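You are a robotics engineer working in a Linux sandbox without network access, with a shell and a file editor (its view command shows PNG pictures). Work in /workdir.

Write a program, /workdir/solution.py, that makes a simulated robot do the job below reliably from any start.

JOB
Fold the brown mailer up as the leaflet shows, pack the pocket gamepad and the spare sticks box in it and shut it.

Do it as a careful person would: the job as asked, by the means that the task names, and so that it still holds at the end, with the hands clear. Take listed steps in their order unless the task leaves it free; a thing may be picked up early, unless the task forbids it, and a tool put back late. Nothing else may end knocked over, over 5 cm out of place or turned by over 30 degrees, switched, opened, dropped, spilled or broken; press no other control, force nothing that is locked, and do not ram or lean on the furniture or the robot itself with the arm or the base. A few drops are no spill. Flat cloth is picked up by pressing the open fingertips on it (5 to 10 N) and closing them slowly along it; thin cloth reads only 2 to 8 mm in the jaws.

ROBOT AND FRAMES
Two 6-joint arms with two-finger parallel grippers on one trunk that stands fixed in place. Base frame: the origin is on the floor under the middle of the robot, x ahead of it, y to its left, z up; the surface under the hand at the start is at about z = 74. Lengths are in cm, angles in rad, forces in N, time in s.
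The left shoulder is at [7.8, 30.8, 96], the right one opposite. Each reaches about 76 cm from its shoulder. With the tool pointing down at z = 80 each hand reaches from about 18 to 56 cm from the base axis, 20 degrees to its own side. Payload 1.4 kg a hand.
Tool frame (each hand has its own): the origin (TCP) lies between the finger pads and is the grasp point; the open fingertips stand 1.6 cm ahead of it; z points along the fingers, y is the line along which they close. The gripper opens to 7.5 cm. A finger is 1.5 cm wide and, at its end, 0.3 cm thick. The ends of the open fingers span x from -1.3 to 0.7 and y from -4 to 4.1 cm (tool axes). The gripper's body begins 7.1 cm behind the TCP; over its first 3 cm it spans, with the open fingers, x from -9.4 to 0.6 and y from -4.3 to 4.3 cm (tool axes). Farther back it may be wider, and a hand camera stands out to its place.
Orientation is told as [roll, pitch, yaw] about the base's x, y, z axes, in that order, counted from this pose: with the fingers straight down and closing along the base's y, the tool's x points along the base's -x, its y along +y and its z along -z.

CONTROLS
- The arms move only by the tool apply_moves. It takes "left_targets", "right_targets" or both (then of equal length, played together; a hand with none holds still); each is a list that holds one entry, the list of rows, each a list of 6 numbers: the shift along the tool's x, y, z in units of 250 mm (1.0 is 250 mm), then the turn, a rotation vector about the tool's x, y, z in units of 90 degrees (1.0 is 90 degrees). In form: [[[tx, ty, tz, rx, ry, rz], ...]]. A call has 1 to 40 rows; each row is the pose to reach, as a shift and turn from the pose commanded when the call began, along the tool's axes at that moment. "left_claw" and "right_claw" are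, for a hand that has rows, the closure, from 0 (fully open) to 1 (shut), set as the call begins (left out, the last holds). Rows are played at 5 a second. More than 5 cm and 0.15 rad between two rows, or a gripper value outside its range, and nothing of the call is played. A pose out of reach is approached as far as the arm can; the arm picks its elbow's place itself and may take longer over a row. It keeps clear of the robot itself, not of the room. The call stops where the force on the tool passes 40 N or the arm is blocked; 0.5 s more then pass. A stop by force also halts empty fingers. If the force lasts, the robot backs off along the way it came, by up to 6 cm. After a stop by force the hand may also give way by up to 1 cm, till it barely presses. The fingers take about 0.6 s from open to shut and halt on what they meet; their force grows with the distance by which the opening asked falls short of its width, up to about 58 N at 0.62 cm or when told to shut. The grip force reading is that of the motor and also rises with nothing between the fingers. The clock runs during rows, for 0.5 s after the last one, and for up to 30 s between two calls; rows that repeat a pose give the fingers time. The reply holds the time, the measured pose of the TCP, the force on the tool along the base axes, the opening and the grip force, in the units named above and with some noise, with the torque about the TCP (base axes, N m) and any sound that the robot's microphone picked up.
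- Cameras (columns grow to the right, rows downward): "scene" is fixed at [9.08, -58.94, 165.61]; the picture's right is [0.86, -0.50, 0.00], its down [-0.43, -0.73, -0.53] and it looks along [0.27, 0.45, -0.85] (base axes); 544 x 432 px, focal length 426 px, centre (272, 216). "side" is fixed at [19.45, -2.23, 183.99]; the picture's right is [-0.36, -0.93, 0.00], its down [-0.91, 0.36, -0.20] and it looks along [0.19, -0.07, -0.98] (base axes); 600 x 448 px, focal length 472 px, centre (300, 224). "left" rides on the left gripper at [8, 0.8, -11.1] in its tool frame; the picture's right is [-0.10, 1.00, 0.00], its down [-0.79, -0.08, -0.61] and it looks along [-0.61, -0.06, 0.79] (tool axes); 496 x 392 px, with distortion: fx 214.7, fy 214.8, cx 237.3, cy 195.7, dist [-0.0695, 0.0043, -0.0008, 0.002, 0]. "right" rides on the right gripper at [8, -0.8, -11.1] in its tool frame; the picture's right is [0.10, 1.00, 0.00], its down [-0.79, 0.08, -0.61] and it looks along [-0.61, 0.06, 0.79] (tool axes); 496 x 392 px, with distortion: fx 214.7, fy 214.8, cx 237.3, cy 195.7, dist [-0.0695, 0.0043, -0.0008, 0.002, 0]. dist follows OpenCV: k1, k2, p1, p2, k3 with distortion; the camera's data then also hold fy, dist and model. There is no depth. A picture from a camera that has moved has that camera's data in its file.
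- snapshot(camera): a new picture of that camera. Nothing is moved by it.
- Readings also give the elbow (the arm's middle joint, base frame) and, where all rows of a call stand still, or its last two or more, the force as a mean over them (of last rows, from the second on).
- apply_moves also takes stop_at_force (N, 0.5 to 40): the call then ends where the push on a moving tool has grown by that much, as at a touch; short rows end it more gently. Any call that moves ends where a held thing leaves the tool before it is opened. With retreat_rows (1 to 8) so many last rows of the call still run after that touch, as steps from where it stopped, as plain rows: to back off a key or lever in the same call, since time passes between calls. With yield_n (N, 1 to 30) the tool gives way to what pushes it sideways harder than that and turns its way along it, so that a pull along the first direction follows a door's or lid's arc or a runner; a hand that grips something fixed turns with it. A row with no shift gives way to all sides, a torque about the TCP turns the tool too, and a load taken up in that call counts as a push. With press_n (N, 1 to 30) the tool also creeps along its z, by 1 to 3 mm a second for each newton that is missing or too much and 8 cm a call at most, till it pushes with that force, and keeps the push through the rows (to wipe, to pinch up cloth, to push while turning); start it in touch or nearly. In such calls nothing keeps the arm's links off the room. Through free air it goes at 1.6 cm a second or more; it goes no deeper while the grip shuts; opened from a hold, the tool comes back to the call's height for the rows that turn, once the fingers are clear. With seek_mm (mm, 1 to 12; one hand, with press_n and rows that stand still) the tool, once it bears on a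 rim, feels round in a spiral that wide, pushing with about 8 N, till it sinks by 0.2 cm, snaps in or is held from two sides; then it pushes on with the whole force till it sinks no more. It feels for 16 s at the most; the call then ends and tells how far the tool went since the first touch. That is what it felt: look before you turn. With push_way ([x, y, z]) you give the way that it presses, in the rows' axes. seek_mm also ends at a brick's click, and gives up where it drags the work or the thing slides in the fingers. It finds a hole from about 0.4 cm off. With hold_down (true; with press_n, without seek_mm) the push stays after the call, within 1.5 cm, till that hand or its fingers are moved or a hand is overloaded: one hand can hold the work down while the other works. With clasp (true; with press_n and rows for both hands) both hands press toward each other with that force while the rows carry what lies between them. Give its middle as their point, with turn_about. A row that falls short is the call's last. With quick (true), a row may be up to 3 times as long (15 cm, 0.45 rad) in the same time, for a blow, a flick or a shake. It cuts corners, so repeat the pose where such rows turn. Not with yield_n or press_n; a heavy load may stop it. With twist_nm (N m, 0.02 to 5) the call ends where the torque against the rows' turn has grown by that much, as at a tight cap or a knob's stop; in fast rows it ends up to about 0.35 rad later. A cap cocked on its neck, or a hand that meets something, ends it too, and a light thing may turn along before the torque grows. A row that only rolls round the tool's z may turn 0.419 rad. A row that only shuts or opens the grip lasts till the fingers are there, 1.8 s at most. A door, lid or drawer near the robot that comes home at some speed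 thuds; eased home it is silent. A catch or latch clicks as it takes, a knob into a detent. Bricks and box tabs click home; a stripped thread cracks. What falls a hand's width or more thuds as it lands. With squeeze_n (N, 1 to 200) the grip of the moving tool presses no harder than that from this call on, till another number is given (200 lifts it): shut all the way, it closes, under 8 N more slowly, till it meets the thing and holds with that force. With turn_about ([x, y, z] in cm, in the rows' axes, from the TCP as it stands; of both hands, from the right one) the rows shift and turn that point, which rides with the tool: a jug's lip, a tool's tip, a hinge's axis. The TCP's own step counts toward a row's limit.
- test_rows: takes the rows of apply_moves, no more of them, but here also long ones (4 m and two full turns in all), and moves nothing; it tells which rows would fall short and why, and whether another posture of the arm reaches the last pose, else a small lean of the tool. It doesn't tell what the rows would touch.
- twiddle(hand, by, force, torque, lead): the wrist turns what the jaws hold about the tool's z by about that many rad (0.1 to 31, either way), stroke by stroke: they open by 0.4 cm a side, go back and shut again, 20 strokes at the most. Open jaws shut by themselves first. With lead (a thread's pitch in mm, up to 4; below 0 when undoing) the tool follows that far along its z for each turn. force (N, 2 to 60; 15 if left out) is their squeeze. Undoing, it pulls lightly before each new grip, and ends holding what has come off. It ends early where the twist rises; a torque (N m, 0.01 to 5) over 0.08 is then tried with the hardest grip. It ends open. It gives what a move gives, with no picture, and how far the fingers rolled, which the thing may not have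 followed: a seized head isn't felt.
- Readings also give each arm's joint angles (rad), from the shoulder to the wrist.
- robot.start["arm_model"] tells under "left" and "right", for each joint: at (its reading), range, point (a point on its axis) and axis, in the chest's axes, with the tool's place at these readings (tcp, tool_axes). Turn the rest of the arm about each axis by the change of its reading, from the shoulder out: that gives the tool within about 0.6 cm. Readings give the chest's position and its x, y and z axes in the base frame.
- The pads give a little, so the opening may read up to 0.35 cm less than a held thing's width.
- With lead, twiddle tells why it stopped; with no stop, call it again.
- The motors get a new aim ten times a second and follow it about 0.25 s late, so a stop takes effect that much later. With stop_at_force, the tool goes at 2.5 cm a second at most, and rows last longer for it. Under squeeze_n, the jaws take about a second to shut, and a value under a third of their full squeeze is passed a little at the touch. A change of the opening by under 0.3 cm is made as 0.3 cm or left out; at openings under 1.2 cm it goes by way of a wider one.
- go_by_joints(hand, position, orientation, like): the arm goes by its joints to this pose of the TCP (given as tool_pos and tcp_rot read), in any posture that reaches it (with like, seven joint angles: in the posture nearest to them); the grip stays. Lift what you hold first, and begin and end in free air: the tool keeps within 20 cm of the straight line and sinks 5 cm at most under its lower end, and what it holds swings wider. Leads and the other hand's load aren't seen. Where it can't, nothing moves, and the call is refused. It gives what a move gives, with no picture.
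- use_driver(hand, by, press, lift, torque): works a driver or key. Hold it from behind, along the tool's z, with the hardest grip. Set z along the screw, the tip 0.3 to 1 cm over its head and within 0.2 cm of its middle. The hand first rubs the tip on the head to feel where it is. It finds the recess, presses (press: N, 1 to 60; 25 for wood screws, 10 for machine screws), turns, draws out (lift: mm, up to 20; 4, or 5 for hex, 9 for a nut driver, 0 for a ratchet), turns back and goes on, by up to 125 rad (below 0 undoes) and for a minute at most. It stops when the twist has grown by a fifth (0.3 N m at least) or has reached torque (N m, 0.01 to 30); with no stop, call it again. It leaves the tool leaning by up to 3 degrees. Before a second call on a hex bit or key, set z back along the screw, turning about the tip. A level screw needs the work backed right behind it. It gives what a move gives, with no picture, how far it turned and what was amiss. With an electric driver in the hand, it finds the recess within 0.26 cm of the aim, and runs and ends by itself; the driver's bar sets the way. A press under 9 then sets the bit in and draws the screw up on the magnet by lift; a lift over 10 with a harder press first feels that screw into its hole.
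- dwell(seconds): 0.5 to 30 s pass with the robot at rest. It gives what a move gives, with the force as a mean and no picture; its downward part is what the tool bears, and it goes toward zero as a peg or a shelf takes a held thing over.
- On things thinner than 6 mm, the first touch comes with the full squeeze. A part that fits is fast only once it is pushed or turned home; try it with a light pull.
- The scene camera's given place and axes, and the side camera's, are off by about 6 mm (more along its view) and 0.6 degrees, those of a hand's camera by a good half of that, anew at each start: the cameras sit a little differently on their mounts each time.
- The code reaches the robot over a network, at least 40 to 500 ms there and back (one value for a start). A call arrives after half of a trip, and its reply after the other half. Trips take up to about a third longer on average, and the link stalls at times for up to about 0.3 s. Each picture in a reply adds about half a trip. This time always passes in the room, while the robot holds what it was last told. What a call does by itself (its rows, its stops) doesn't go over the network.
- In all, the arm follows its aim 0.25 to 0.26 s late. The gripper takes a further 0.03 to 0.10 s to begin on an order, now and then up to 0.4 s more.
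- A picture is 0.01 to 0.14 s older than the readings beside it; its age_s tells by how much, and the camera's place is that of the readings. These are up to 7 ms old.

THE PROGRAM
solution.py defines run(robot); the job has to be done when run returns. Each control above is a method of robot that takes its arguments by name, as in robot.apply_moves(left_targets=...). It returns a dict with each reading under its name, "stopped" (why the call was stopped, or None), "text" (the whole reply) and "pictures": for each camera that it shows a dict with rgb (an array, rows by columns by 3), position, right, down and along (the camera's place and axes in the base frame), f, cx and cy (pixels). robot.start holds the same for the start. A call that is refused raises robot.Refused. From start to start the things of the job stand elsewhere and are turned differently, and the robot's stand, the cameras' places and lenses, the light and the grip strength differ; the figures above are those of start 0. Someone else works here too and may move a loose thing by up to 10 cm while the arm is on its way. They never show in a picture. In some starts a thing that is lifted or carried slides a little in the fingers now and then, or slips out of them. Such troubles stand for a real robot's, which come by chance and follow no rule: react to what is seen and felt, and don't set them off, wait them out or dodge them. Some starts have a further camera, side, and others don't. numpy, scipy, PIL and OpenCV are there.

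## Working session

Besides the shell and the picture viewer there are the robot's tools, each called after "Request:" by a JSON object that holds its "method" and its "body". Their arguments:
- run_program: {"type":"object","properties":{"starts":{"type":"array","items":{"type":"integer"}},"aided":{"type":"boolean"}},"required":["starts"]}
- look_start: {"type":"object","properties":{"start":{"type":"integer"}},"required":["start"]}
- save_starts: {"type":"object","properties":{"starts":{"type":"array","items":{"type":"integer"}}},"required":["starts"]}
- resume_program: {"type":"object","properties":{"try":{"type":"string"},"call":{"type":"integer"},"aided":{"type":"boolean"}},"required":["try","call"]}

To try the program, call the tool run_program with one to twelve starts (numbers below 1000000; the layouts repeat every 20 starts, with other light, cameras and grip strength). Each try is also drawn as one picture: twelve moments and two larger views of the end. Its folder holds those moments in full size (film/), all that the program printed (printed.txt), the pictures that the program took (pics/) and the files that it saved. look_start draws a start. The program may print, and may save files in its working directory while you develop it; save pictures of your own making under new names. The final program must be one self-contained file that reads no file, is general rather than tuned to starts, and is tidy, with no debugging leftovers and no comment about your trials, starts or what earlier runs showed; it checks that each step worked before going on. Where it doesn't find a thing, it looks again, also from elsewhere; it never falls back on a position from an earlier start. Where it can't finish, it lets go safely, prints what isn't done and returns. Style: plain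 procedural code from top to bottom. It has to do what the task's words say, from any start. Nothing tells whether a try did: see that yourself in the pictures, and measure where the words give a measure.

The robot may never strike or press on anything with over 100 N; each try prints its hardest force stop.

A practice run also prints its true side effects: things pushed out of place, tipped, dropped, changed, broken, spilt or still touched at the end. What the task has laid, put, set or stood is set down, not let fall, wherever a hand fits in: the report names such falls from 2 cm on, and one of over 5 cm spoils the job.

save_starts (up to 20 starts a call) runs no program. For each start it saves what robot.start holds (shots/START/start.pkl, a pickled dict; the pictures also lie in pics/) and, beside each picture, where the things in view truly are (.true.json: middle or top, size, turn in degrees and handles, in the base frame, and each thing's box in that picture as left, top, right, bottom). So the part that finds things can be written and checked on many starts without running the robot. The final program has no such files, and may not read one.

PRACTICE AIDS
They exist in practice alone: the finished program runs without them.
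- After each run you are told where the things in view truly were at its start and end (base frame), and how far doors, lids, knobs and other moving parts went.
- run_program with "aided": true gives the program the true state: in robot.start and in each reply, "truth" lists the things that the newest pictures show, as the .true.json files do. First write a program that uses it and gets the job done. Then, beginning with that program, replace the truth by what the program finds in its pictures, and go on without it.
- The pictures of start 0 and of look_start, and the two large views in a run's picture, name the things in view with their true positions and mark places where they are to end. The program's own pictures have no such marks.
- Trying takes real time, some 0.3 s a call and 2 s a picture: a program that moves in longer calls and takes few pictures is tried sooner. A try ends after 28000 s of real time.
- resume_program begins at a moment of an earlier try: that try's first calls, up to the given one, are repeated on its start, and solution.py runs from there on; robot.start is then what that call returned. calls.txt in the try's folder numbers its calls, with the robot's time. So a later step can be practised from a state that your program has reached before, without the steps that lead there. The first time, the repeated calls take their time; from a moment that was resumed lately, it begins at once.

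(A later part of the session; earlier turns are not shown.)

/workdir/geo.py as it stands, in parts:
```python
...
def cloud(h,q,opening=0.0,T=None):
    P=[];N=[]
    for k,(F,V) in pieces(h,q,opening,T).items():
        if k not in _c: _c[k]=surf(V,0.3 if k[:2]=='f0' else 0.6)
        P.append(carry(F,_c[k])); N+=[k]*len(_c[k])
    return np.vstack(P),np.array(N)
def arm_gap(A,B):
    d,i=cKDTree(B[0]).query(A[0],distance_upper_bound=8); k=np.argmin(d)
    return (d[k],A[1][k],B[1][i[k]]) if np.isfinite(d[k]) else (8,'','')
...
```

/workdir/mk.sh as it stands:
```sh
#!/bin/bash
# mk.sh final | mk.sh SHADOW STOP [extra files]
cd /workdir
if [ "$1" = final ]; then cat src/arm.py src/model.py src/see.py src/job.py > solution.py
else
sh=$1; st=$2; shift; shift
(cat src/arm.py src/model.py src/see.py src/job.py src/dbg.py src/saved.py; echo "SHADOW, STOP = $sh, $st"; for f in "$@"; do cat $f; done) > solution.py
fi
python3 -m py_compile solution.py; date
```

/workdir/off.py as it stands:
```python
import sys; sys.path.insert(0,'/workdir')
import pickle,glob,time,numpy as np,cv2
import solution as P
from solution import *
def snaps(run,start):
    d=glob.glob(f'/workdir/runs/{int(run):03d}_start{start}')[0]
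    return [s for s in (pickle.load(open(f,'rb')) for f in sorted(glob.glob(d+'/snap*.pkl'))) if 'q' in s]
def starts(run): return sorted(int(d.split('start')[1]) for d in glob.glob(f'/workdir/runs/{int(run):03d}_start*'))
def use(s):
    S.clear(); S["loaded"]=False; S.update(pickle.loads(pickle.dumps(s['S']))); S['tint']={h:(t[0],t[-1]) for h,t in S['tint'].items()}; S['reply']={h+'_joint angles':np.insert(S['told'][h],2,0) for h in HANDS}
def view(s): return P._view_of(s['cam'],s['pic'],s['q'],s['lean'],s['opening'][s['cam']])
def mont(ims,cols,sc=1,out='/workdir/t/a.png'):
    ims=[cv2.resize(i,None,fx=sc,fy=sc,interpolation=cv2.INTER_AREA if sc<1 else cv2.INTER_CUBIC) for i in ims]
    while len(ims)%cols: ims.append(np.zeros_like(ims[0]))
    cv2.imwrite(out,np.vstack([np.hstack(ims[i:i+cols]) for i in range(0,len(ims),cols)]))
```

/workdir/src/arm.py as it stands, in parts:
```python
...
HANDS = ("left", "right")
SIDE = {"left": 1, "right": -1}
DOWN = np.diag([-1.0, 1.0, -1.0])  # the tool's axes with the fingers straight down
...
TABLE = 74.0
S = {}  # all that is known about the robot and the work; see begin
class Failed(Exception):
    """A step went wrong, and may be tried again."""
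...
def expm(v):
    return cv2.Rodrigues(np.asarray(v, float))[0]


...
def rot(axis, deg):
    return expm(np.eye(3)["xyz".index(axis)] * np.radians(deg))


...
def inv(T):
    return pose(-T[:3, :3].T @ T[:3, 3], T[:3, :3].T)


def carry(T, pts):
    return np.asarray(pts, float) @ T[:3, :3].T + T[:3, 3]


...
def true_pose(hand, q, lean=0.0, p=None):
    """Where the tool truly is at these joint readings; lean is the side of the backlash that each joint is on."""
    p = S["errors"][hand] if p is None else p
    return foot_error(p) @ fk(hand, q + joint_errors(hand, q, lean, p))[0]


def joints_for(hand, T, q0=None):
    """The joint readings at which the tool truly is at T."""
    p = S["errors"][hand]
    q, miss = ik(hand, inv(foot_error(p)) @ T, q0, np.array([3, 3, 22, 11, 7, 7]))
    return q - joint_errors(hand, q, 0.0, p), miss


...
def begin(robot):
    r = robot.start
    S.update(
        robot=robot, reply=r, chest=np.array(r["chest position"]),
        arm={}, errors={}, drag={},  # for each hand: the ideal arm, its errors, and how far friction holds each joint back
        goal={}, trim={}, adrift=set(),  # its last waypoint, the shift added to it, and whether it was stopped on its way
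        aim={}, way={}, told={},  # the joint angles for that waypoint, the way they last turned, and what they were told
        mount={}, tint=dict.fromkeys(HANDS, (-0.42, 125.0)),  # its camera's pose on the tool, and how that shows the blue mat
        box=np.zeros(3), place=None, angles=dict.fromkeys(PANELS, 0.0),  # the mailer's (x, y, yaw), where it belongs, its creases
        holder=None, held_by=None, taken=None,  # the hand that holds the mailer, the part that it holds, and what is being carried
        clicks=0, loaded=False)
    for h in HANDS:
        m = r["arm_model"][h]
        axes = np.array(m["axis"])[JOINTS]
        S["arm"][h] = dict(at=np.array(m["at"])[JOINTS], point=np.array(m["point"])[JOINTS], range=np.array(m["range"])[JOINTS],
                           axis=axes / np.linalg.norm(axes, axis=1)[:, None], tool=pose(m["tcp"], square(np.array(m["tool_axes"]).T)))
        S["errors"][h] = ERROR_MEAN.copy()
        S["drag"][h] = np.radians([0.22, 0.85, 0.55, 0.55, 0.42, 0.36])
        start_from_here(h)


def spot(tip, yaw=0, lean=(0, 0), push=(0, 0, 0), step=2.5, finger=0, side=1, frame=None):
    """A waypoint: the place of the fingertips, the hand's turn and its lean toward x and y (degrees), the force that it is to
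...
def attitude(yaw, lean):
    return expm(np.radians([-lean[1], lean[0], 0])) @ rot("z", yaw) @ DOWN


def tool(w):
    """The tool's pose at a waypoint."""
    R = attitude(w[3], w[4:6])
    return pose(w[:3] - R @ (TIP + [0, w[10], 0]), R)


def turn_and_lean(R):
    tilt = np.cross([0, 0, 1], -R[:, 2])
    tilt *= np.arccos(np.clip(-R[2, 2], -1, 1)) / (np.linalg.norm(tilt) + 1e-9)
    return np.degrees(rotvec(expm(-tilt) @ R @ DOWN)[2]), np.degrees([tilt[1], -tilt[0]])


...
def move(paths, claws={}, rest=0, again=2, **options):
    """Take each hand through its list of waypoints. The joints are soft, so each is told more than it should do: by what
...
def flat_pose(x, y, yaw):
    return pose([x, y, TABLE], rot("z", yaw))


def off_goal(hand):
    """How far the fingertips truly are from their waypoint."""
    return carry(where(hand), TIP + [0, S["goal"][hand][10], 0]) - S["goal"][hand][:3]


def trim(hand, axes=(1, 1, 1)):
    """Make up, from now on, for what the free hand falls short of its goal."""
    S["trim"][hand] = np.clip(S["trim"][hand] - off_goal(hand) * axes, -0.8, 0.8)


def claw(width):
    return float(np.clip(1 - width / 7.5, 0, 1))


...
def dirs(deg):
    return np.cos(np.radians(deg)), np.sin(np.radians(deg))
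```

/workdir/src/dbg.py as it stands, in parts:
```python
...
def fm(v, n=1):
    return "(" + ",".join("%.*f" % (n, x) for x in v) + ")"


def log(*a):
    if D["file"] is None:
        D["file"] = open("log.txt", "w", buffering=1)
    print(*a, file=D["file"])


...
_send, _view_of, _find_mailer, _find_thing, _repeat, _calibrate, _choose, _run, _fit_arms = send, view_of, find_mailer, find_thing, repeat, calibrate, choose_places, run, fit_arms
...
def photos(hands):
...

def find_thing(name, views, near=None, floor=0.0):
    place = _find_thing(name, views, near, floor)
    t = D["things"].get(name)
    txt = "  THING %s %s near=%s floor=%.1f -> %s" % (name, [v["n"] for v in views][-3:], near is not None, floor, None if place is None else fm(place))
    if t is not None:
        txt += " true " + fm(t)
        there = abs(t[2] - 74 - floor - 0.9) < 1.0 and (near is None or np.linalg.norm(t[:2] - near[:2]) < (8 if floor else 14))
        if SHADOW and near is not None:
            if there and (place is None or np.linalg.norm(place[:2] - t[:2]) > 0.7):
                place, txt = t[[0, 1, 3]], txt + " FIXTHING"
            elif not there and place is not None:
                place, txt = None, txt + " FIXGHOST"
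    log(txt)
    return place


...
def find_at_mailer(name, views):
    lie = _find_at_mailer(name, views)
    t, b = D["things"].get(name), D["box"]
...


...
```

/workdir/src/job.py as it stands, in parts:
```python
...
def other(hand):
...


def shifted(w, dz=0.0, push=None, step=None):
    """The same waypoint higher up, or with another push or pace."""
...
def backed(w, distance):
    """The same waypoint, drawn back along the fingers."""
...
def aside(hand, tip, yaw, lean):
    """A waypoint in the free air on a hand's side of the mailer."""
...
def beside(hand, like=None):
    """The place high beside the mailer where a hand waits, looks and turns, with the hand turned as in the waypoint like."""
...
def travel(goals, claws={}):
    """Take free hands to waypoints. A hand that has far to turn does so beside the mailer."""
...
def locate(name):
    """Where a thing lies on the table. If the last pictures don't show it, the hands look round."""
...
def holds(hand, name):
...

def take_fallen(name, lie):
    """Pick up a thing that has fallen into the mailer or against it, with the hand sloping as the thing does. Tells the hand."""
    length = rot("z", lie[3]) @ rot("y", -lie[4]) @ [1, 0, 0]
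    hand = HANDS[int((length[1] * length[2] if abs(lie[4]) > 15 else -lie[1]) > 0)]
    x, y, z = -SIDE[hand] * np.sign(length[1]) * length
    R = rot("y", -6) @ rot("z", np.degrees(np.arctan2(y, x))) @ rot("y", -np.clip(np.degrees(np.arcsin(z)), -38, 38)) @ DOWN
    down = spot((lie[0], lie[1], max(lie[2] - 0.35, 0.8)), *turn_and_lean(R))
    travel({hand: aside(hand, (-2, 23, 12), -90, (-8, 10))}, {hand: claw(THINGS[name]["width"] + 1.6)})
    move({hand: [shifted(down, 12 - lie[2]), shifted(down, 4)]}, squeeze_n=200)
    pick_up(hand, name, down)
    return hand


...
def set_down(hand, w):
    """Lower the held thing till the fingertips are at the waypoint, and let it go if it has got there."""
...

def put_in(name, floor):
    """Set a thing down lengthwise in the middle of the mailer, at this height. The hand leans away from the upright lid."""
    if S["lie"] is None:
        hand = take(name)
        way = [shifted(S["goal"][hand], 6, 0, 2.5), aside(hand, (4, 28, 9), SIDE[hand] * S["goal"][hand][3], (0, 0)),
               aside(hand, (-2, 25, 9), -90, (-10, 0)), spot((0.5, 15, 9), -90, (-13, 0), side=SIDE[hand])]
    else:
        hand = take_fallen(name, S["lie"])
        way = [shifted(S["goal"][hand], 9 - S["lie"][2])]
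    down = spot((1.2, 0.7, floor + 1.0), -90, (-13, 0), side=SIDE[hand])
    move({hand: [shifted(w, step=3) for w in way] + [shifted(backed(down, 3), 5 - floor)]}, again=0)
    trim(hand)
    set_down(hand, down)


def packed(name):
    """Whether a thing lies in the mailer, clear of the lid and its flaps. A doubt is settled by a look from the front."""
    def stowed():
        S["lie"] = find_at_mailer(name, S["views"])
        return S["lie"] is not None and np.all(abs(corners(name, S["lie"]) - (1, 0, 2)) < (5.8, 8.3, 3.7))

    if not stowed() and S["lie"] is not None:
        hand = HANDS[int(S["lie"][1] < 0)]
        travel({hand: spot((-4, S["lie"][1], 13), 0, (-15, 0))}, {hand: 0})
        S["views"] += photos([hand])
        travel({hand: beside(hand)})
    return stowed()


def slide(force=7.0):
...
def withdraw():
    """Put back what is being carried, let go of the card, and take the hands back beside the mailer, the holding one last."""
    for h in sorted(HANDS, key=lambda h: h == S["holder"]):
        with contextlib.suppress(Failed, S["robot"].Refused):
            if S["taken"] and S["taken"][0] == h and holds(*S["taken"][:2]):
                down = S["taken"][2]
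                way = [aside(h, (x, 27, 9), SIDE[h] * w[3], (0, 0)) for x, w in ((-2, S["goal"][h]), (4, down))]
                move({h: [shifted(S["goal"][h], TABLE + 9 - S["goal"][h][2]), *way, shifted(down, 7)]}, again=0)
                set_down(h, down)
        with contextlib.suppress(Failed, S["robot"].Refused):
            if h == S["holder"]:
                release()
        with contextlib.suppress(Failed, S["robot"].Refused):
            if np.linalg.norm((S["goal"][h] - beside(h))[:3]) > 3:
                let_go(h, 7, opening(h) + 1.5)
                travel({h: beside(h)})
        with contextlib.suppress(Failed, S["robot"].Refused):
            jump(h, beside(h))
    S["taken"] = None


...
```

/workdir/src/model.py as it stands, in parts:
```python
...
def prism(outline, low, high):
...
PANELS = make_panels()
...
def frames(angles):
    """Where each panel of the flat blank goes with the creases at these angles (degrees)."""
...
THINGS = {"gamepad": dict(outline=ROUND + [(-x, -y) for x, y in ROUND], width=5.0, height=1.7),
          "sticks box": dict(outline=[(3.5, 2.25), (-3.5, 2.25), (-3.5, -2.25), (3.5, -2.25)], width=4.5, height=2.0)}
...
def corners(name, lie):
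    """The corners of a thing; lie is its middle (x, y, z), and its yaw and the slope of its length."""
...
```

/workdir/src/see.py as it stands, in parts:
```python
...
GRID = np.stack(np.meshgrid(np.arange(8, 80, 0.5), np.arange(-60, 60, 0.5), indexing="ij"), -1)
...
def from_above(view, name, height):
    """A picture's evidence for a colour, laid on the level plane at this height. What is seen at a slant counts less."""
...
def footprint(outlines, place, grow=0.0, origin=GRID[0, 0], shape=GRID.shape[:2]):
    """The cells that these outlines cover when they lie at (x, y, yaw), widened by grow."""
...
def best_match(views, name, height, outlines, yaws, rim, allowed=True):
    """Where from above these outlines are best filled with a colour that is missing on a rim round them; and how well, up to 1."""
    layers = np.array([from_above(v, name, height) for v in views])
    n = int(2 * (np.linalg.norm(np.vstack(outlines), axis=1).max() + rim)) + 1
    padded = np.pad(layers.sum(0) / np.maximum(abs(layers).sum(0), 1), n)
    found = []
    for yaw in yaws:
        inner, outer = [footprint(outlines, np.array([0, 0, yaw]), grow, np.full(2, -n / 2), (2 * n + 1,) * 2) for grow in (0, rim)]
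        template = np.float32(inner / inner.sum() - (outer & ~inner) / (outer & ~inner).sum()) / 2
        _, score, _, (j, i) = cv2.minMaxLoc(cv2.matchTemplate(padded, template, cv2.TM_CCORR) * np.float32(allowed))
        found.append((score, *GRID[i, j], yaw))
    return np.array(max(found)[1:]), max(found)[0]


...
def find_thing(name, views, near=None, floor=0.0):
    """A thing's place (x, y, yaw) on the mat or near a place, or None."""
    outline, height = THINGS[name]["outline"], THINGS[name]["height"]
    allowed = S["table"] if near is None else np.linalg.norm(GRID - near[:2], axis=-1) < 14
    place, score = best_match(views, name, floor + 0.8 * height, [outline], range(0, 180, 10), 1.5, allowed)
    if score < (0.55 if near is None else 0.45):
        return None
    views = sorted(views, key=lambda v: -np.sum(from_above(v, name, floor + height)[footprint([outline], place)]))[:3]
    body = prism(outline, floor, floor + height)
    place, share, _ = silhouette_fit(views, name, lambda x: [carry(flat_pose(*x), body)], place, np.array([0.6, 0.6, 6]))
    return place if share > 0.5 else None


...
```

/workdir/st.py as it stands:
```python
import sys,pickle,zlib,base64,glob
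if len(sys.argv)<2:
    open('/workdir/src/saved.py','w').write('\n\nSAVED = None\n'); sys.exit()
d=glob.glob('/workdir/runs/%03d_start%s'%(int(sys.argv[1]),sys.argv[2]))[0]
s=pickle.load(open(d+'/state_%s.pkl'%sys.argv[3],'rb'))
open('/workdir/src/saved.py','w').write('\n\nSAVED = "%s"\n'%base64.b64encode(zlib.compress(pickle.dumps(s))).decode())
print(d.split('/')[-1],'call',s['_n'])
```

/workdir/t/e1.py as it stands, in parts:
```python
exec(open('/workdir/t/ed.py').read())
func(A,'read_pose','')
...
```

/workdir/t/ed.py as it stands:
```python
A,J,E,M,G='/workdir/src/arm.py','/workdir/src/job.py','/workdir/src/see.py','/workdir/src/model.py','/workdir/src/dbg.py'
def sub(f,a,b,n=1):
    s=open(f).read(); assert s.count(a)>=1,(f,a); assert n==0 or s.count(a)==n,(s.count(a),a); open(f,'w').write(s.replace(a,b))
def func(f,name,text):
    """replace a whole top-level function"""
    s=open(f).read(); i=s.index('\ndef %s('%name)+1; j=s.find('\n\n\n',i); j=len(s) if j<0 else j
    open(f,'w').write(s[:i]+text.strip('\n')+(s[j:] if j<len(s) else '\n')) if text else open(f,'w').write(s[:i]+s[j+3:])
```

```bash
cd /workdir && cat geo.py; grep -n -A16 "def card" plan.py
```

```text
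import numpy as np
from scipy.spatial import ConvexHull, cKDTree
import lib0 as L
from lib0 import pose,carry,inv,fk,S,rot
def surf(V,d=0.5):
    V=np.array(V,float); out=[]
    for t in ConvexHull(V).simplices:
        a,b,c=V[t]; n=int(max(np.linalg.norm(a-b),np.linalg.norm(a-c),np.linalg.norm(b-c))/d)+1
        i,j=np.meshgrid(np.arange(n+1),np.arange(n+1)); k=i+j<=n
        out.append(a+np.outer(i[k]/n,b-a)+np.outer(j[k]/n,c-a))
    P=np.vstack(out); _,u=np.unique(np.round(P/(d*0.8)).astype(int),axis=0,return_index=True)
    return np.vstack([P[u],V])
def box(x,y,z): return [(a,b,c) for a in x for b in y for c in z]
def cyl(ax,c,r,lo,hi):
    t=np.arange(12)*np.pi/6; o=[]
    for e in (lo,hi):
        P=np.zeros((12,3)); P[:,(ax+1)%3]=r*np.cos(t); P[:,(ax+2)%3]=r*np.sin(t); P[:,ax]=e; o.append(P+c)
    return np.vstack(o)
FING=[[(.55,0,1.6),(-.5,0,1.6),(.55,.2,1.6),(-.5,.2,1.6),(.6,0,-1),(.6,.7,-1),(-2.5,0,-1),(-2.5,.3,-1)],
      [(.6,0,-1),(.6,.7,-1),(-2.5,0,-1),(-2.5,.3,-1),(.6,0,-5.2),(.6,2.5,-5.2),(-5.6,0,-5.2),(-5.6,2.2,-5.2)],
      box((-9,.6),(0,2.5),(-5.2,-6.3))]
BODY={'plate':box((-8.6,-.3),(-4.2,4.2),(-6.8,-8.8)),'motor':cyl(2,(-4.4,0,0),2.9,-8.8,-19.3),
      'stick':box((-2,8.5),(-.5,.5),(-11.8,-12.8))}
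def camera(h): return carry(pose((8.9,.8*L.SIDE[h],-12.2),rot('y',-37.6)),box((-1.25,1.25),(-1.25,1.25),(-1.25,1.25)))
L5={'j6':cyl(0,(0,0,-7.4),3,3.5,8.6),'j5':cyl(1,(0,0,0),3.1,-3.6,3.6),'neck':box((-1,4.5),(-3,3),(0,-4.5))}
FORE={'fore':box((0,22),(-3.2,3.2),(-2.3,2.3))}
_c={}
def pieces(h,q,opening=0.0,T=None):
    N,p,a=fk(h,q)
    G=np.eye(4) if T is None else T@inv(N)
    out={}
    for k,V in enumerate(FING):
        for s in (1,-1): out['f%d%+d'%(k,s)]=(N@pose((0,s*opening/2,0),np.diag([1,s,1])),V)
    for k,V in BODY.items(): out[k]=(N,V)
    out['cam'+h[0]]=(N,camera(h))
    x=a[4]*L.SIDE[h]; y=a[3]; F=pose(p[3],np.c_[x,y,np.cross(x,y)])
    for k,V in L5.items(): out[k]=(F,V)
    x=p[2]-p[3]; x/=np.linalg.norm(x); x=L.expm(a[3]*0.2)@x
    out['fore']=(pose(p[3],np.c_[x,y,np.cross(x,y)]),FORE['fore'])
    return {k:(G@F,V) for k,(F,V) in out.items()}
def cloud(h,q,opening=0.0,T=None):
    P=[];N=[]
    for k,(F,V) in pieces(h,q,opening,T).items():
        if k not in _c: _c[k]=surf(V,0.3 if k[:2]=='f0' else 0.6)
        P.append(carry(F,_c[k])); N+=[k]*len(_c[k])
    return np.vstack(P),np.array(N)
def arm_gap(A,B):
    d,i=cKDTree(B[0]).query(A[0],distance_upper_bound=8); k=np.argmin(d)
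    return (d[k],A[1][k],B[1][i[k]]) if np.isfinite(d[k]) else (8,'','')
TR=[16.0,78.5,85.3]
def trunk_gap(A,TR=TR):
    P=A[0]; d=np.hypot(np.maximum(P[:,0]-TR[0],0),np.maximum(np.maximum(TR[1]-P[:,2],P[:,2]-TR[2]),0)); k=np.argmin(d)
    return d[k],A[1][k]
16:def card(angles):
17-    F=frames(angles); B=flat_pose(*S['box']); P=[];N=[]
18-    for n in PANELS:
19-        p=carry(B@F[n],panel_pts(n)); P.append(p); N+=[n]*len(p)
20-    return np.vstack(P),np.array(N)
21-def arm(h,w,op=0.0,cmd=False):
22-    q,m=ik(h,tool(w))
23-    if cmd:
24-        T,p,a=fk(h,q); q=q+np.cross(a,carry(T,TIP+[0,w[10],0])-p)@w[6:9]/100/STIFFNESS
25-    lim=S['arm'][h]['range']; margin=np.degrees(np.minimum(q-lim[:,0],lim[:,1]-q)); 
26-    return q,m,margin,geo.cloud(h,q,op)
27-def gaps(h,w,angles=None,op=0.0,other=None,skip=2.0,C=None):
28-    q,m,margin,A=arm(h,w,op)
29-    out={'reach':(-m if m>0.1 else margin.min()/5,'J%d'%margin.argmin())}
30-    out['trunk']=geo.trunk_gap(A)
31-    T=tool(w); depth=1.6-carry(inv(T),A[0])[:,2]
32-    far=depth>skip
```

```bash
cd /workdir && python3 - <<'E'
exec(open('/workdir/t/ed.py').read())
func(J,'take_fallen','')
func(J,'pick_up','')
func(J,'grasp','''
def room_for(waypoints, width):
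    """For each waypoint, how far the hand there keeps from the upright parts of the mailer."""
    F, centre = frames(S["angles"]), np.array([35.0, 0, 0])
    cells = {n: GRID[footprint([p[3]], centre)] - centre[:2] for n, p in PANELS.items()}
    card = np.vstack([carry(flat_pose(*S["box"]) @ F[n], np.c_[xy, np.zeros(len(xy))]) for n, xy in cells.items()])
    card = card[card[:, 2] > TABLE + 2.5]
    gaps = []
    for w in waypoints:
        x, y, z = carry(inv(tool(w)), card).T
        gripper = np.max([z - 1.6, x - 0.6, np.interp(z, [-5.3, -5.2, 1.6], [-9, -5.6, -0.5]) - x,
                          abs(y) - width / 2 - np.interp(z, [-5.2, -1, 1.6], [2.5, 0.7, 0.2])], 0)
        camera = np.max([z + 10.5, x - 10.5, -x, abs(y) - 2.2], 0)
        gaps.append(np.minimum(gripper, camera).min(initial=9))
    return np.array(gaps)


def grasp(hand, place, width=7.5, like=None):
    """The waypoint for taking a thing at (x, y, yaw), or at (x, y, yaw, height, slope): the way round that suits the arm, or
    that of the waypoint like, and leaning no more than it takes to keep the elbow well bent and the hand off the mailer."""
    height, slope = np.r_[place[3:], 0, 0][:2]
    inward = (6, 30 * SIDE[hand]) - place[:2]
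    ways = [inward / np.linalg.norm(inward)] + [np.array(dirs(S["box"][2] + a)) for a in (180, 90 * SIDE[hand], 0)]
    yaws = sorted(place[2] % 180 - [0, 180], key=lambda yaw: abs(yaw - (-30 * SIDE[hand] if like is None else like[3])))
    sloping = expm(np.radians(np.clip(slope, -38, 38)) * np.array(dirs(place[2] - 90) + (0,)))
    options, costs = [], []
    for lean in range(0, 34, 3):
        for k, way in enumerate(ways if lean else ways[:1]):
            for yaw in yaws if like is None else yaws[:1]:
                turn, tilt = turn_and_lean(attitude(0, lean * way) @ DOWN @ sloping @ attitude(yaw, (0, 0)))
                options.append(np.r_[place[:2], TABLE + height + 0.45 + lean / 60, turn, tilt, 0, 0, 0, 2.5, 0])
                costs.append(lean + 20 * (k > 0) + (yaw != yaws[0]))
    room = np.minimum(room_for(options, width), room_for([shifted(w, 4) for w in options], width))
    for i in np.argsort(costs + 60 * np.maximum(1 - room, 0), kind="stable"):
        goal = tool(shifted(options[i], 5))
        q = joints_for(hand, goal)[0]
        if room[i] > -1 and q[2] > np.radians(40) and np.abs(true_pose(hand, q) - goal).max() < 0.1:
            return options[i]
    raise Failed("the %s hand can't get at %s" % (hand, place[:2].round()))


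def way_to(hand, down):
    """The way from beside the mailer to above a grasp. Once the lid stands, the hand comes in alongside it."""
    above = backed(shifted(down, 4), 3.5)
    short = max(26 - SIDE[hand] * carry(inv(flat_pose(*S["box"])), above[:3])[1], 0) * S["loaded"]
    out = above + np.r_[rot("z", S["box"][2]) @ (0, SIDE[hand] * short, 0), np.zeros(8)]
    return [shifted(w, step=3) for w in (aside(hand, (4, 28, 10), SIDE[hand] * down[3], (0, 0)), out, above)]
''')
func(J,'take','''
def take(name, lie=None):
    """Pick a thing up by its long sides, once a close look shows that it lies where the hand has gone; or, if it has fallen
    into the mailer or against it, as lie says. Tells the hand."""
    if lie is None:
        place, width = locate(name), 7.5
        hand = HANDS[int(place[1] < S["box"][1])]
    else:
        x, y, _ = carry(flat_pose(*S["box"]), lie[:3])
        place, width = np.r_[x, y, S["box"][2] + lie[3], max(lie[2] - 0.85, 0), lie[4]], THINGS[name]["width"] + 1.4
        hand = HANDS[int((lie[4] * dirs(lie[3])[1] if abs(lie[4]) > 15 else -lie[1]) > 0)]
    travel({other(hand): beside(other(hand))})
    down = grasp(hand, place, width)
    move({hand: [aside(hand, (4, 28, 11), SIDE[hand] * S["goal"][hand][3], (0, 0))] + way_to(hand, down)}, {hand: claw(width)}, squeeze_n=200)
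    move({hand: [shifted(down, 4)]})
    for _ in range(4 if lie is None else 0):
        place = find_thing(name, photos([hand]), place)
        if place is None:
            raise Failed("the %s has gone" % name)
        aimed, down = down, grasp(hand, place, like=down)
        if np.linalg.norm((down - aimed)[:2]) < 1.5 and abs(down[3] - aimed[3]) < 12:
            break
        move({hand: [shifted(down, 4)]})
    trim(hand)
    move({hand: [shifted(down, 2.5), shifted(down, 1, step=1.0), shifted(down, step=0.5)]})
    if off_goal(hand)[2] > 0.8:
        raise Failed("a finger came down on the %s" % name)
    move({hand: [down] * 4}, {hand: 1}, squeeze_n=15)
    if not holds(hand, name):
        raise Failed("the %s isn't in the hand" % name)
    S["taken"] = hand, name, down
    move({hand: [shifted(down, 1.5, step=1.0)]}, again=0)
    return hand
''')
func(J,'put_in','''
def put_in(name, floor):
    """Set a thing down lengthwise in the middle of the mailer, at this height. The hand leans away from the upright lid."""
    hand = take(name, S["lie"])
    down = spot((1.2, 0.7, floor + 1.0), -90, (-13, 0), side=SIDE[hand])
    way = [shifted(S["goal"][hand], 2.5, 0, 2.5), *way_to(hand, S["goal"][hand])[::-1], aside(hand, (-2, 25, 9), -90, (-10, 0))]
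    move({hand: [shifted(w, step=3) for w in way] + [backed(down, 8 - floor)]}, again=0)
    trim(hand)
    set_down(hand, down)
''')
func(J,'packed','''
def packed(name):
    """Whether a thing lies in the mailer, clear of the lid and its flaps. A doubt is settled by a look from the front."""
    def stowed(lie):
        return lie is not None and np.all(abs(corners(name, lie) - (1, 0, 2)) < (5.8, 8.3, 3.7))

    S["lie"] = find_at_mailer(name, S["views"])
    if S["lie"] is not None and not stowed(S["lie"]):
        hand = HANDS[int(S["lie"][1] < 0)]
        travel({hand: spot((-4, S["lie"][1], 13), 0, (-15, 0))}, {hand: 0})
        S["lie"] = find_at_mailer(name, S["views"] + photos([hand]))
        travel({hand: beside(hand)})
    return stowed(S["lie"])
''')
sub(J,'''                way = [aside(h, (x, 27, 9), SIDE[h] * w[3], (0, 0)) for x, w in ((-2, S["goal"][h]), (4, down))]
                move({h: [shifted(S["goal"][h], TABLE + 9 - S["goal"][h][2]), *way, shifted(down, 7)]}, again=0)
''','''                out = aside(h, (-2, 27, 9), SIDE[h] * S["goal"][h][3], (-10, 0))
                move({h: [shifted(S["goal"][h], TABLE + 9 - S["goal"][h][2]), out, *way_to(h, down)]}, again=0)
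''')
# find_thing no longer needs a floor
sub(E,'def find_thing(name, views, near=None, floor=0.0):','def find_thing(name, views, near=None):')
sub(E,'floor + 0.8 * height','0.8 * height')
sub(E,'from_above(v, name, floor + height)','from_above(v, name, height)')
sub(E,'prism(outline, floor, floor + height)','prism(outline, 0, height)')
sub(G,'_find_thing(name, views, near, floor)','_find_thing(name, views, near)')
sub(A,'''taken=None,  # the hand that holds the mailer, the part that it holds, and what is being carried
''','''taken=None,  # the hand that holds the mailer, the part that it holds, and what is being carried
        lie=None,  # how the thing to be packed lies, if it is in the mailer or against it
''')
E
cat > t/x_drop.py <<'E'


DROPS = {"gamepad": [14.0, 10.5, 8.0, 5.0, 3.3], "sticks box": [12, 9.0, 7.0, 5.0]}
_put_in = put_in


def put_in(name, floor):
    if not DROPS[name]:
        return _put_in(name, floor)
    hand = take(name, S["lie"])
    down = spot((1.2, 0.7, floor + 1.0), -90, (-13, 0), side=SIDE[hand])
    way = [shifted(S["goal"][hand], 2.5, 0, 2.5), *way_to(hand, S["goal"][hand])[::-1], aside(hand, (-2, 25, 9), -90, (-10, 0))]
    t = (25 - DROPS[name].pop(0)) / 24.3
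    move({hand: [shifted(w, step=3) for w in way] + [way[-1] + t * (backed(down, 8 - floor) - way[-1])]}, again=0)
    move({hand: [S["goal"][hand]] * 3}, {hand: claw(THINGS[name]["width"] + 0.6)})
    S["taken"] = None
    raise Failed("test drop")


_grasp = grasp


def grasp(hand, place, width=7.5, like=None):
    w = _grasp(hand, place, width, like)
    log("  GRASP", hand, fm(place), fm(w[:6]), fm(room_for([w, shifted(w, 4)], width)))
    return w
E
python3 st.py 77 21 15; ./mk.sh 0 16 t/x_drop.py
cat > t/gr1.py <<'E'
import sys; sys.path.insert(0,'/workdir')
from off import *
import geo,lib0,plan
sn=[s for s in snaps(77,21) if s['what'].startswith('pack')]
use(sn[0]); S['loaded']=True; print(S['box'],{k:round(v) for k,v in S['angles'].items()})
lib0.S.update(S); lib0.S['box']=S['box']; card=plan.card(S['angles'])
for X,Y,yaw,z,sl,wd in [(13,30,108,0,0,7.5),(16,20.6,98,0,0,7.5),(0,16,90,0,0,6.4),(-1.5,18,90,0,0,7.5),(3,18,90,0,0,7.5),(6,21,60,0,0,7.5),(8,19,20,0,0,7.5),(10,17,130,0,0,7.5),(-1,14,90,2.4,-32,6.4),(-1,5,90,2.6,32,6.4),(-1,2.8,90,.3,0,6.4),(1,2.8,90,.3,0,6.4),(0,4,90,2.2,0,5.9)]:
    x,y,_=carry(flat_pose(*S['box']),(X,Y,0)); hand='right' if sl>15 else 'left'
    t0=time.time()
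    try: w=P._grasp(hand,np.r_[x,y,yaw+S['box'][2],z,sl],wd)
    except Failed as e: print((X,Y,yaw),e); continue
    dt=time.time()-t0
    pts=way_to(hand,w)+[shifted(w,4),w]; gs=[]
    for a,b in zip(pts[:-1],pts[1:]):
        g=9
        for t in np.linspace(0,1,8):
            ww=a+t*(b-a); q,m=joints_for(hand,tool(ww)); A=geo.cloud(hand,q,wd,true_pose(hand,q)); d=geo.arm_gap(A,card)
            if d[0]<g: g=d[0]; who=d[1:]
        gs.append('%.1f %s/%s'%(g,*who))
    print((X,Y,yaw,z,sl),hand,P.fm(w[2:6]),P.fm(room_for([w,shifted(w,4)],wd)),'%.1fs'%dt,gs)
E
OMP_NUM_THREADS=1 python3 t/gr1.py
```

```text
077_start21 call 366
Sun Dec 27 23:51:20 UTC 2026
[38.  -4.   0.2] {'floor': 0, 'front': 90, 'back': 90, 'lid': 1, 'tuck': 0, 'frontL': 87, 'backL': 87, 'outerL': 90, 'topL': 94, 'innerL': 94, 'wingL': 0, 'frontR': 87, 'backR': 87, 'outerR': 90, 'topR': 90, 'innerR': 90, 'wingR': 0}
(13, 30, 108, 0, 0) left (74.5,-71.8,-0.0,-0.0) (5.7,5.7) 0.0s ['4.5 f2-1/wingL', '7.0 f2-1/wingL', '6.9 f2-1/wingL', '6.9 f2-1/wingL']
(16, 20.6, 98, 0, 0) left (74.5,-81.8,-0.0,-0.0) (4.9,4.9) 0.0s ['3.2 f2-1/wingL', '5.1 f2-1/wingL', '5.0 f2-1/wingL', '5.0 f2-1/wingL']
(0, 16, 90, 0, 0) left (74.5,90.2,-0.0,-0.0) (1.4,1.4) 0.0s ['7.8 caml/wingL', '1.2 f1-1/wingL', '1.2 f1-1/wingL', '1.2 f2-1/wingL']
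(-1.5, 18, 90, 0, 0) left (74.5,90.2,-0.0,-0.0) (3.4,3.4) 0.0s ['8.0 /', '3.4 f1-1/wingL', '3.4 f1-1/wingL', '3.4 f2-1/wingL']
(3, 18, 90, 0, 0) left (74.5,90.2,-5.5,2.5) (1.5,1.4) 0.0s ['7.6 caml/wingL', '3.5 caml/tuck', '3.2 caml/lid', '3.1 caml/wingL']
(6, 21, 60, 0, 0) left (74.5,60.2,-2.8,1.0) (1.6,1.7) 0.0s ['8.0 caml/wingL', '5.6 f1-1/wingL', '4.4 caml/wingL', '3.2 stick/wingL']
(8, 19, 20, 0, 0) left (74.5,20.2,-0.0,-0.0) (1.7,1.7) 0.0s ['7.1 f1-1/wingL', '3.4 f1-1/wingL', '3.4 f1-1/wingL', '3.3 stick/wingL']
(10, 17, 130, 0, 0) left (74.9,-49.8,-0.1,24.0) (1.6,1.2) 0.1s ['3.7 f2-1/wingL', '2.5 f1-1/wingL', '1.1 f2-1/wingL', '1.1 f2-1/wingL']
(-1, 14, 90, 2.4, -32) left (76.9,90.2,-0.1,32.0) (2.8,2.1) 0.0s ['8.0 /', '3.5 f0-1/wingL', '2.6 f1-1/wingL', '2.6 f1-1/wingL']
(-1, 5, 90, 2.6, 32) right (77.0,90.2,0.1,-32.0) (0.1,0.7) 0.0s ['5.6 f2-1/wingR', '0.6 f2-1/tuck', '0.6 f2-1/tuck', '0.1 j6/tuck']
(-1, 2.8, 90, 0.3, 0) left (74.8,-89.8,-0.0,-0.0) (-0.4,0.7) 0.0s ['3.0 f2+1/wingL', '0.4 j6/tuck', '0.0 j6/tuck', '0.0 j6/tuck']
(1, 2.8, 90, 0.3, 0) left (75.0,-89.8,-8.7,8.2) (0.2,0.1) 0.0s ['4.8 f2+1/wingL', '0.4 f2+1/wingL', '0.0 f2+1/lid', '0.0 f2+1/lid']
(0, 4, 90, 2.2, 0) left (76.8,-89.8,-6.6,6.2) (0.9,1.0) 0.0s ['5.2 f2+1/wingL', '1.1 f1+1/tuck', '0.8 f2+1/lid', '0.0 j6/tuck']
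```

```bash
cd /workdir && python3 - <<'E'
exec(open('/workdir/t/ed.py').read())
sub(J,'''        gaps.append(np.minimum(gripper, camera).min(initial=9))''','''        wrist = np.maximum(z + 19, np.hypot(x + 4.4, y) - 9)
        gaps.append(np.min([gripper, camera, wrist], initial=9))''')
E
./mk.sh 0 16 t/x_drop.py; OMP_NUM_THREADS=1 python3 t/gr1.py
```

```text
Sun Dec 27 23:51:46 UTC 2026
[38.  -4.   0.2] {'floor': 0, 'front': 90, 'back': 90, 'lid': 1, 'tuck': 0, 'frontL': 87, 'backL': 87, 'outerL': 90, 'topL': 94, 'innerL': 94, 'wingL': 0, 'frontR': 87, 'backR': 87, 'outerR': 90, 'topR': 90, 'innerR': 90, 'wingR': 0}
(13, 30, 108, 0, 0) left (74.5,-71.8,-0.0,-0.0) (5.7,5.7) 0.1s ['4.5 f2-1/wingL', '7.0 f2-1/wingL', '6.9 f2-1/wingL', '6.9 f2-1/wingL']
(16, 20.6, 98, 0, 0) left (74.5,-81.8,-0.0,-0.0) (4.5,4.9) 0.1s ['3.2 f2-1/wingL', '5.1 f2-1/wingL', '5.0 f2-1/wingL', '5.0 f2-1/wingL']
(0, 16, 90, 0, 0) left (74.5,90.2,-0.0,-0.0) (1.4,1.4) 0.0s ['7.8 caml/wingL', '1.2 f1-1/wingL', '1.2 f1-1/wingL', '1.2 f2-1/wingL']
(-1.5, 18, 90, 0, 0) left (74.5,90.2,-0.0,-0.0) (3.4,3.4) 0.1s ['8.0 /', '3.4 f1-1/wingL', '3.4 f1-1/wingL', '3.4 f2-1/wingL']
(3, 18, 90, 0, 0) left (74.5,90.2,-5.5,2.5) (1.5,1.4) 0.0s ['7.6 caml/wingL', '3.5 caml/tuck', '3.2 caml/lid', '3.1 caml/wingL']
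(6, 21, 60, 0, 0) left (74.5,60.2,-2.8,1.0) (1.6,1.7) 0.1s ['8.0 caml/wingL', '5.6 f1-1/wingL', '4.4 caml/wingL', '3.2 stick/wingL']
(8, 19, 20, 0, 0) left (74.5,20.2,-0.0,-0.0) (1.7,1.7) 0.1s ['7.1 f1-1/wingL', '3.4 f1-1/wingL', '3.4 f1-1/wingL', '3.3 stick/wingL']
(10, 17, 130, 0, 0) left (74.9,-49.8,-0.1,24.0) (1.6,1.2) 0.1s ['3.7 f2-1/wingL', '2.5 f1-1/wingL', '1.1 f2-1/wingL', '1.1 f2-1/wingL']
(-1, 14, 90, 2.4, -32) left (76.9,90.2,-0.1,32.0) (2.8,2.1) 0.1s ['8.0 /', '3.5 f0-1/wingL', '2.6 f1-1/wingL', '2.6 f1-1/wingL']
(-1, 5, 90, 2.6, 32) right (77.2,92.1,-5.5,-38.4) (-0.5,1.2) 0.1s ['5.4 f2-1/wingR', '1.7 f1-1/lid', '1.2 f0+1/front', '0.1 f1+1/front']
(-1, 2.8, 90, 0.3, 0) left (74.8,-89.8,-4.2,4.3) (-0.9,0.9) 0.1s ['4.1 f2+1/wingL', '1.5 f2+1/lid', '0.1 j6/tuck', '0.0 f1-1/front']
(1, 2.8, 90, 0.3, 0) left (75.0,-89.8,-10.9,10.3) (-0.1,0.3) 0.1s ['5.2 f2+1/wingL', '0.8 f2+1/lid', '0.2 f2+1/lid', '0.0 f1-1/front']
(0, 4, 90, 2.2, 0) left (76.8,-89.8,-6.6,6.2) (0.9,1.0) 0.1s ['5.2 f2+1/wingL', '1.1 f1+1/tuck', '0.8 f2+1/lid', '0.0 j6/tuck']
```

Request:
{"method": "resume_program", "body": {"try": "077_start21", "call": 366, "aided": true}}

```text
start 21: the program ran to its end; ended at 1152 s after 308 calls; force stops 0; side effects: none; picture: runs/080_start21/film.png
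truly, at the start (base frame, cm): brown mailer middle [38.1, -2.0, 74.1], turned -115.0 degrees; pocket gamepad middle [49.6, 25.4, 74.8], turned -104.0 degrees; brown mailer inside top [38.4, -2.2, 74.3], turned -115.0 degrees; spare sticks box middle [53.9, -32.0, 75.0], turned -121.0 degrees; brown mailer front wall middle [30.1, 1.7, 74.1], turned to 0.0 degrees (shut 90.0, open 0.0); brown mailer left front ear middle [35.4, 12.5, 74.1], turned to -0.0 degrees (shut 90.0, open 0.0); battery cell middle [51.3, -49.4, 74.9], turned -90.0 degrees; brown mailer left outer wall middle [43.6, 9.8, 74.1], turned to -0.0 degrees (shut 90.0, open 0.0); brown mailer right front ear middle [25.1, -9.2, 74.1], turned to -0.0 degrees (shut 90.0, open 0.0); battery cell middle [55.3, -49.4, 74.9], turned -90.0 degrees; brown mailer left wall top middle [45.1, 12.9, 74.1], turned to 0.0 degrees (shut 90.0, open 0.0); inner parts tray middle [56.5, -49.4, 74.4], turned -90.0 degrees; lower shell middle [53.0, -67.0, 75.8], turned -90.0 degrees; brown mailer left inner wall middle [46.6, 16.0, 74.1], turned to 0.0 degrees (shut 90.0, open 0.0); speaker middle [58.7, -49.4, 74.9], turned -90.0 degrees; brown mailer right outer wall middle [32.5, -13.8, 74.1], turned to -0.0 degrees (shut 90.0, open 0.0)
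truly, at the end (base frame, cm): brown mailer middle [39.6, -5.6, 74.1], turned -87.0 degrees; pocket gamepad middle [40.8, -4.5, 75.1], turned -86.0 degrees; brown mailer inside top [40.0, -5.6, 74.3], turned -87.0 degrees; spare sticks box middle [38.5, 1.5, 79.3], turned -33.0 degrees; brown mailer left lid wing middle [44.7, 5.7, 86.0], turned to 0.4 degrees (shut 90.0, open 0.0); brown mailer right lid wing middle [45.8, -16.3, 86.0], turned to -1.2 degrees (shut 90.0, open 0.0); brown mailer left wall top middle [39.1, 3.9, 80.5], turned to 80.7 degrees (shut 90.0, open 0.0); brown mailer right wall top middle [40.0, -15.1, 80.5], turned to 80.6 degrees (shut 90.0, open 0.0); brown mailer left outer wall middle [39.1, 4.2, 77.3], turned to 89.6 degrees (shut 90.0, open 0.0); brown mailer right outer wall middle [40.1, -15.4, 77.3], turned to 89.6 degrees (shut 90.0, open 0.0); brown mailer left inner wall middle [39.2, 3.5, 77.5], turned to 98.5 degrees (shut 90.0, open 0.0); brown mailer right inner wall middle [40.0, -14.7, 77.5], turned to 98.7 degrees (shut 90.0, open 0.0); brown mailer right back ear middle [43.2, -15.0, 77.2], turned to 89.5 degrees (shut 90.0, open 0.0); brown mailer tuck flap middle [45.3, -5.3, 94.2], turned to -1.2 degrees (shut 90.0, open 0.0); brown mailer lid middle [45.3, -5.3, 85.9], turned to 0.5 degrees (shut 90.0, open 0.0); brown mailer front wall middle [33.9, -5.9, 77.3], turned to 89.4 degrees (shut 90.0, open 0.0)
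truly, parts that move: brown mailer front wall turns from 90 (shut) to 0 (open) degrees: 0 at the start, 0 to 89.4 on the way, 89.4 at the end; brown mailer left front ear turns from 90 (shut) to 0 (open) degrees: -0 at the start, -0 to 89.5 on the way, 89.5 at the end; brown mailer left outer wall turns from 90 (shut) to 0 (open) degrees: -0 at the start, -0 to 89.6 on the way, 89.6 at the end; brown mailer right front ear turns from 90 (shut) to 0 (open) degrees: -0 at the start, -0 to 89.5 on the way, 89.5 at the end; brown mailer left wall top turns from 90 (shut) to 0 (open) degrees: 0 at the start, 0 to 80.7 on the way, 80.7 at the end; brown mailer left inner wall turns from 90 (shut) to 0 (open) degrees: 0 at the start, 0 to 98.6 on the way, 98.5 at the end; brown mailer right outer wall turns from 90 (shut) to 0 (open) degrees: -0 at the start, -0 to 89.6 on the way, 89.6 at the end; brown mailer right lid wing turns from 90 (shut) to 0 (open) degrees: -1.4 at the start, -1.4 to -1.2 on the way, -1.2 at the end
pack the gamepad: test drop; trying again
pack the gamepad: test drop; trying again
pack the gamepad: test drop; trying again
pack the gamepad: test drop; trying again
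pack the gamepad: test drop; trying again
stage 15 re-placed
pack the gamepad: a finger came down on the gamepad; trying again
stage 15 pack the gamepad took 8
pack the sticks box: test drop; trying again
pack the sticks box: test drop; trying again
pack the sticks box: the right hand can't get at [ 40. -11.]; trying again
pack the sticks box: the right hand can't get at [ 40. -12.]; trying again
pack the sticks box: the right hand can't get at [ 40. -12.]; trying again
pack the sticks box: test drop; trying again
Stopped: the sticks box wasn't found. Still to do: pack it, shut it.
```

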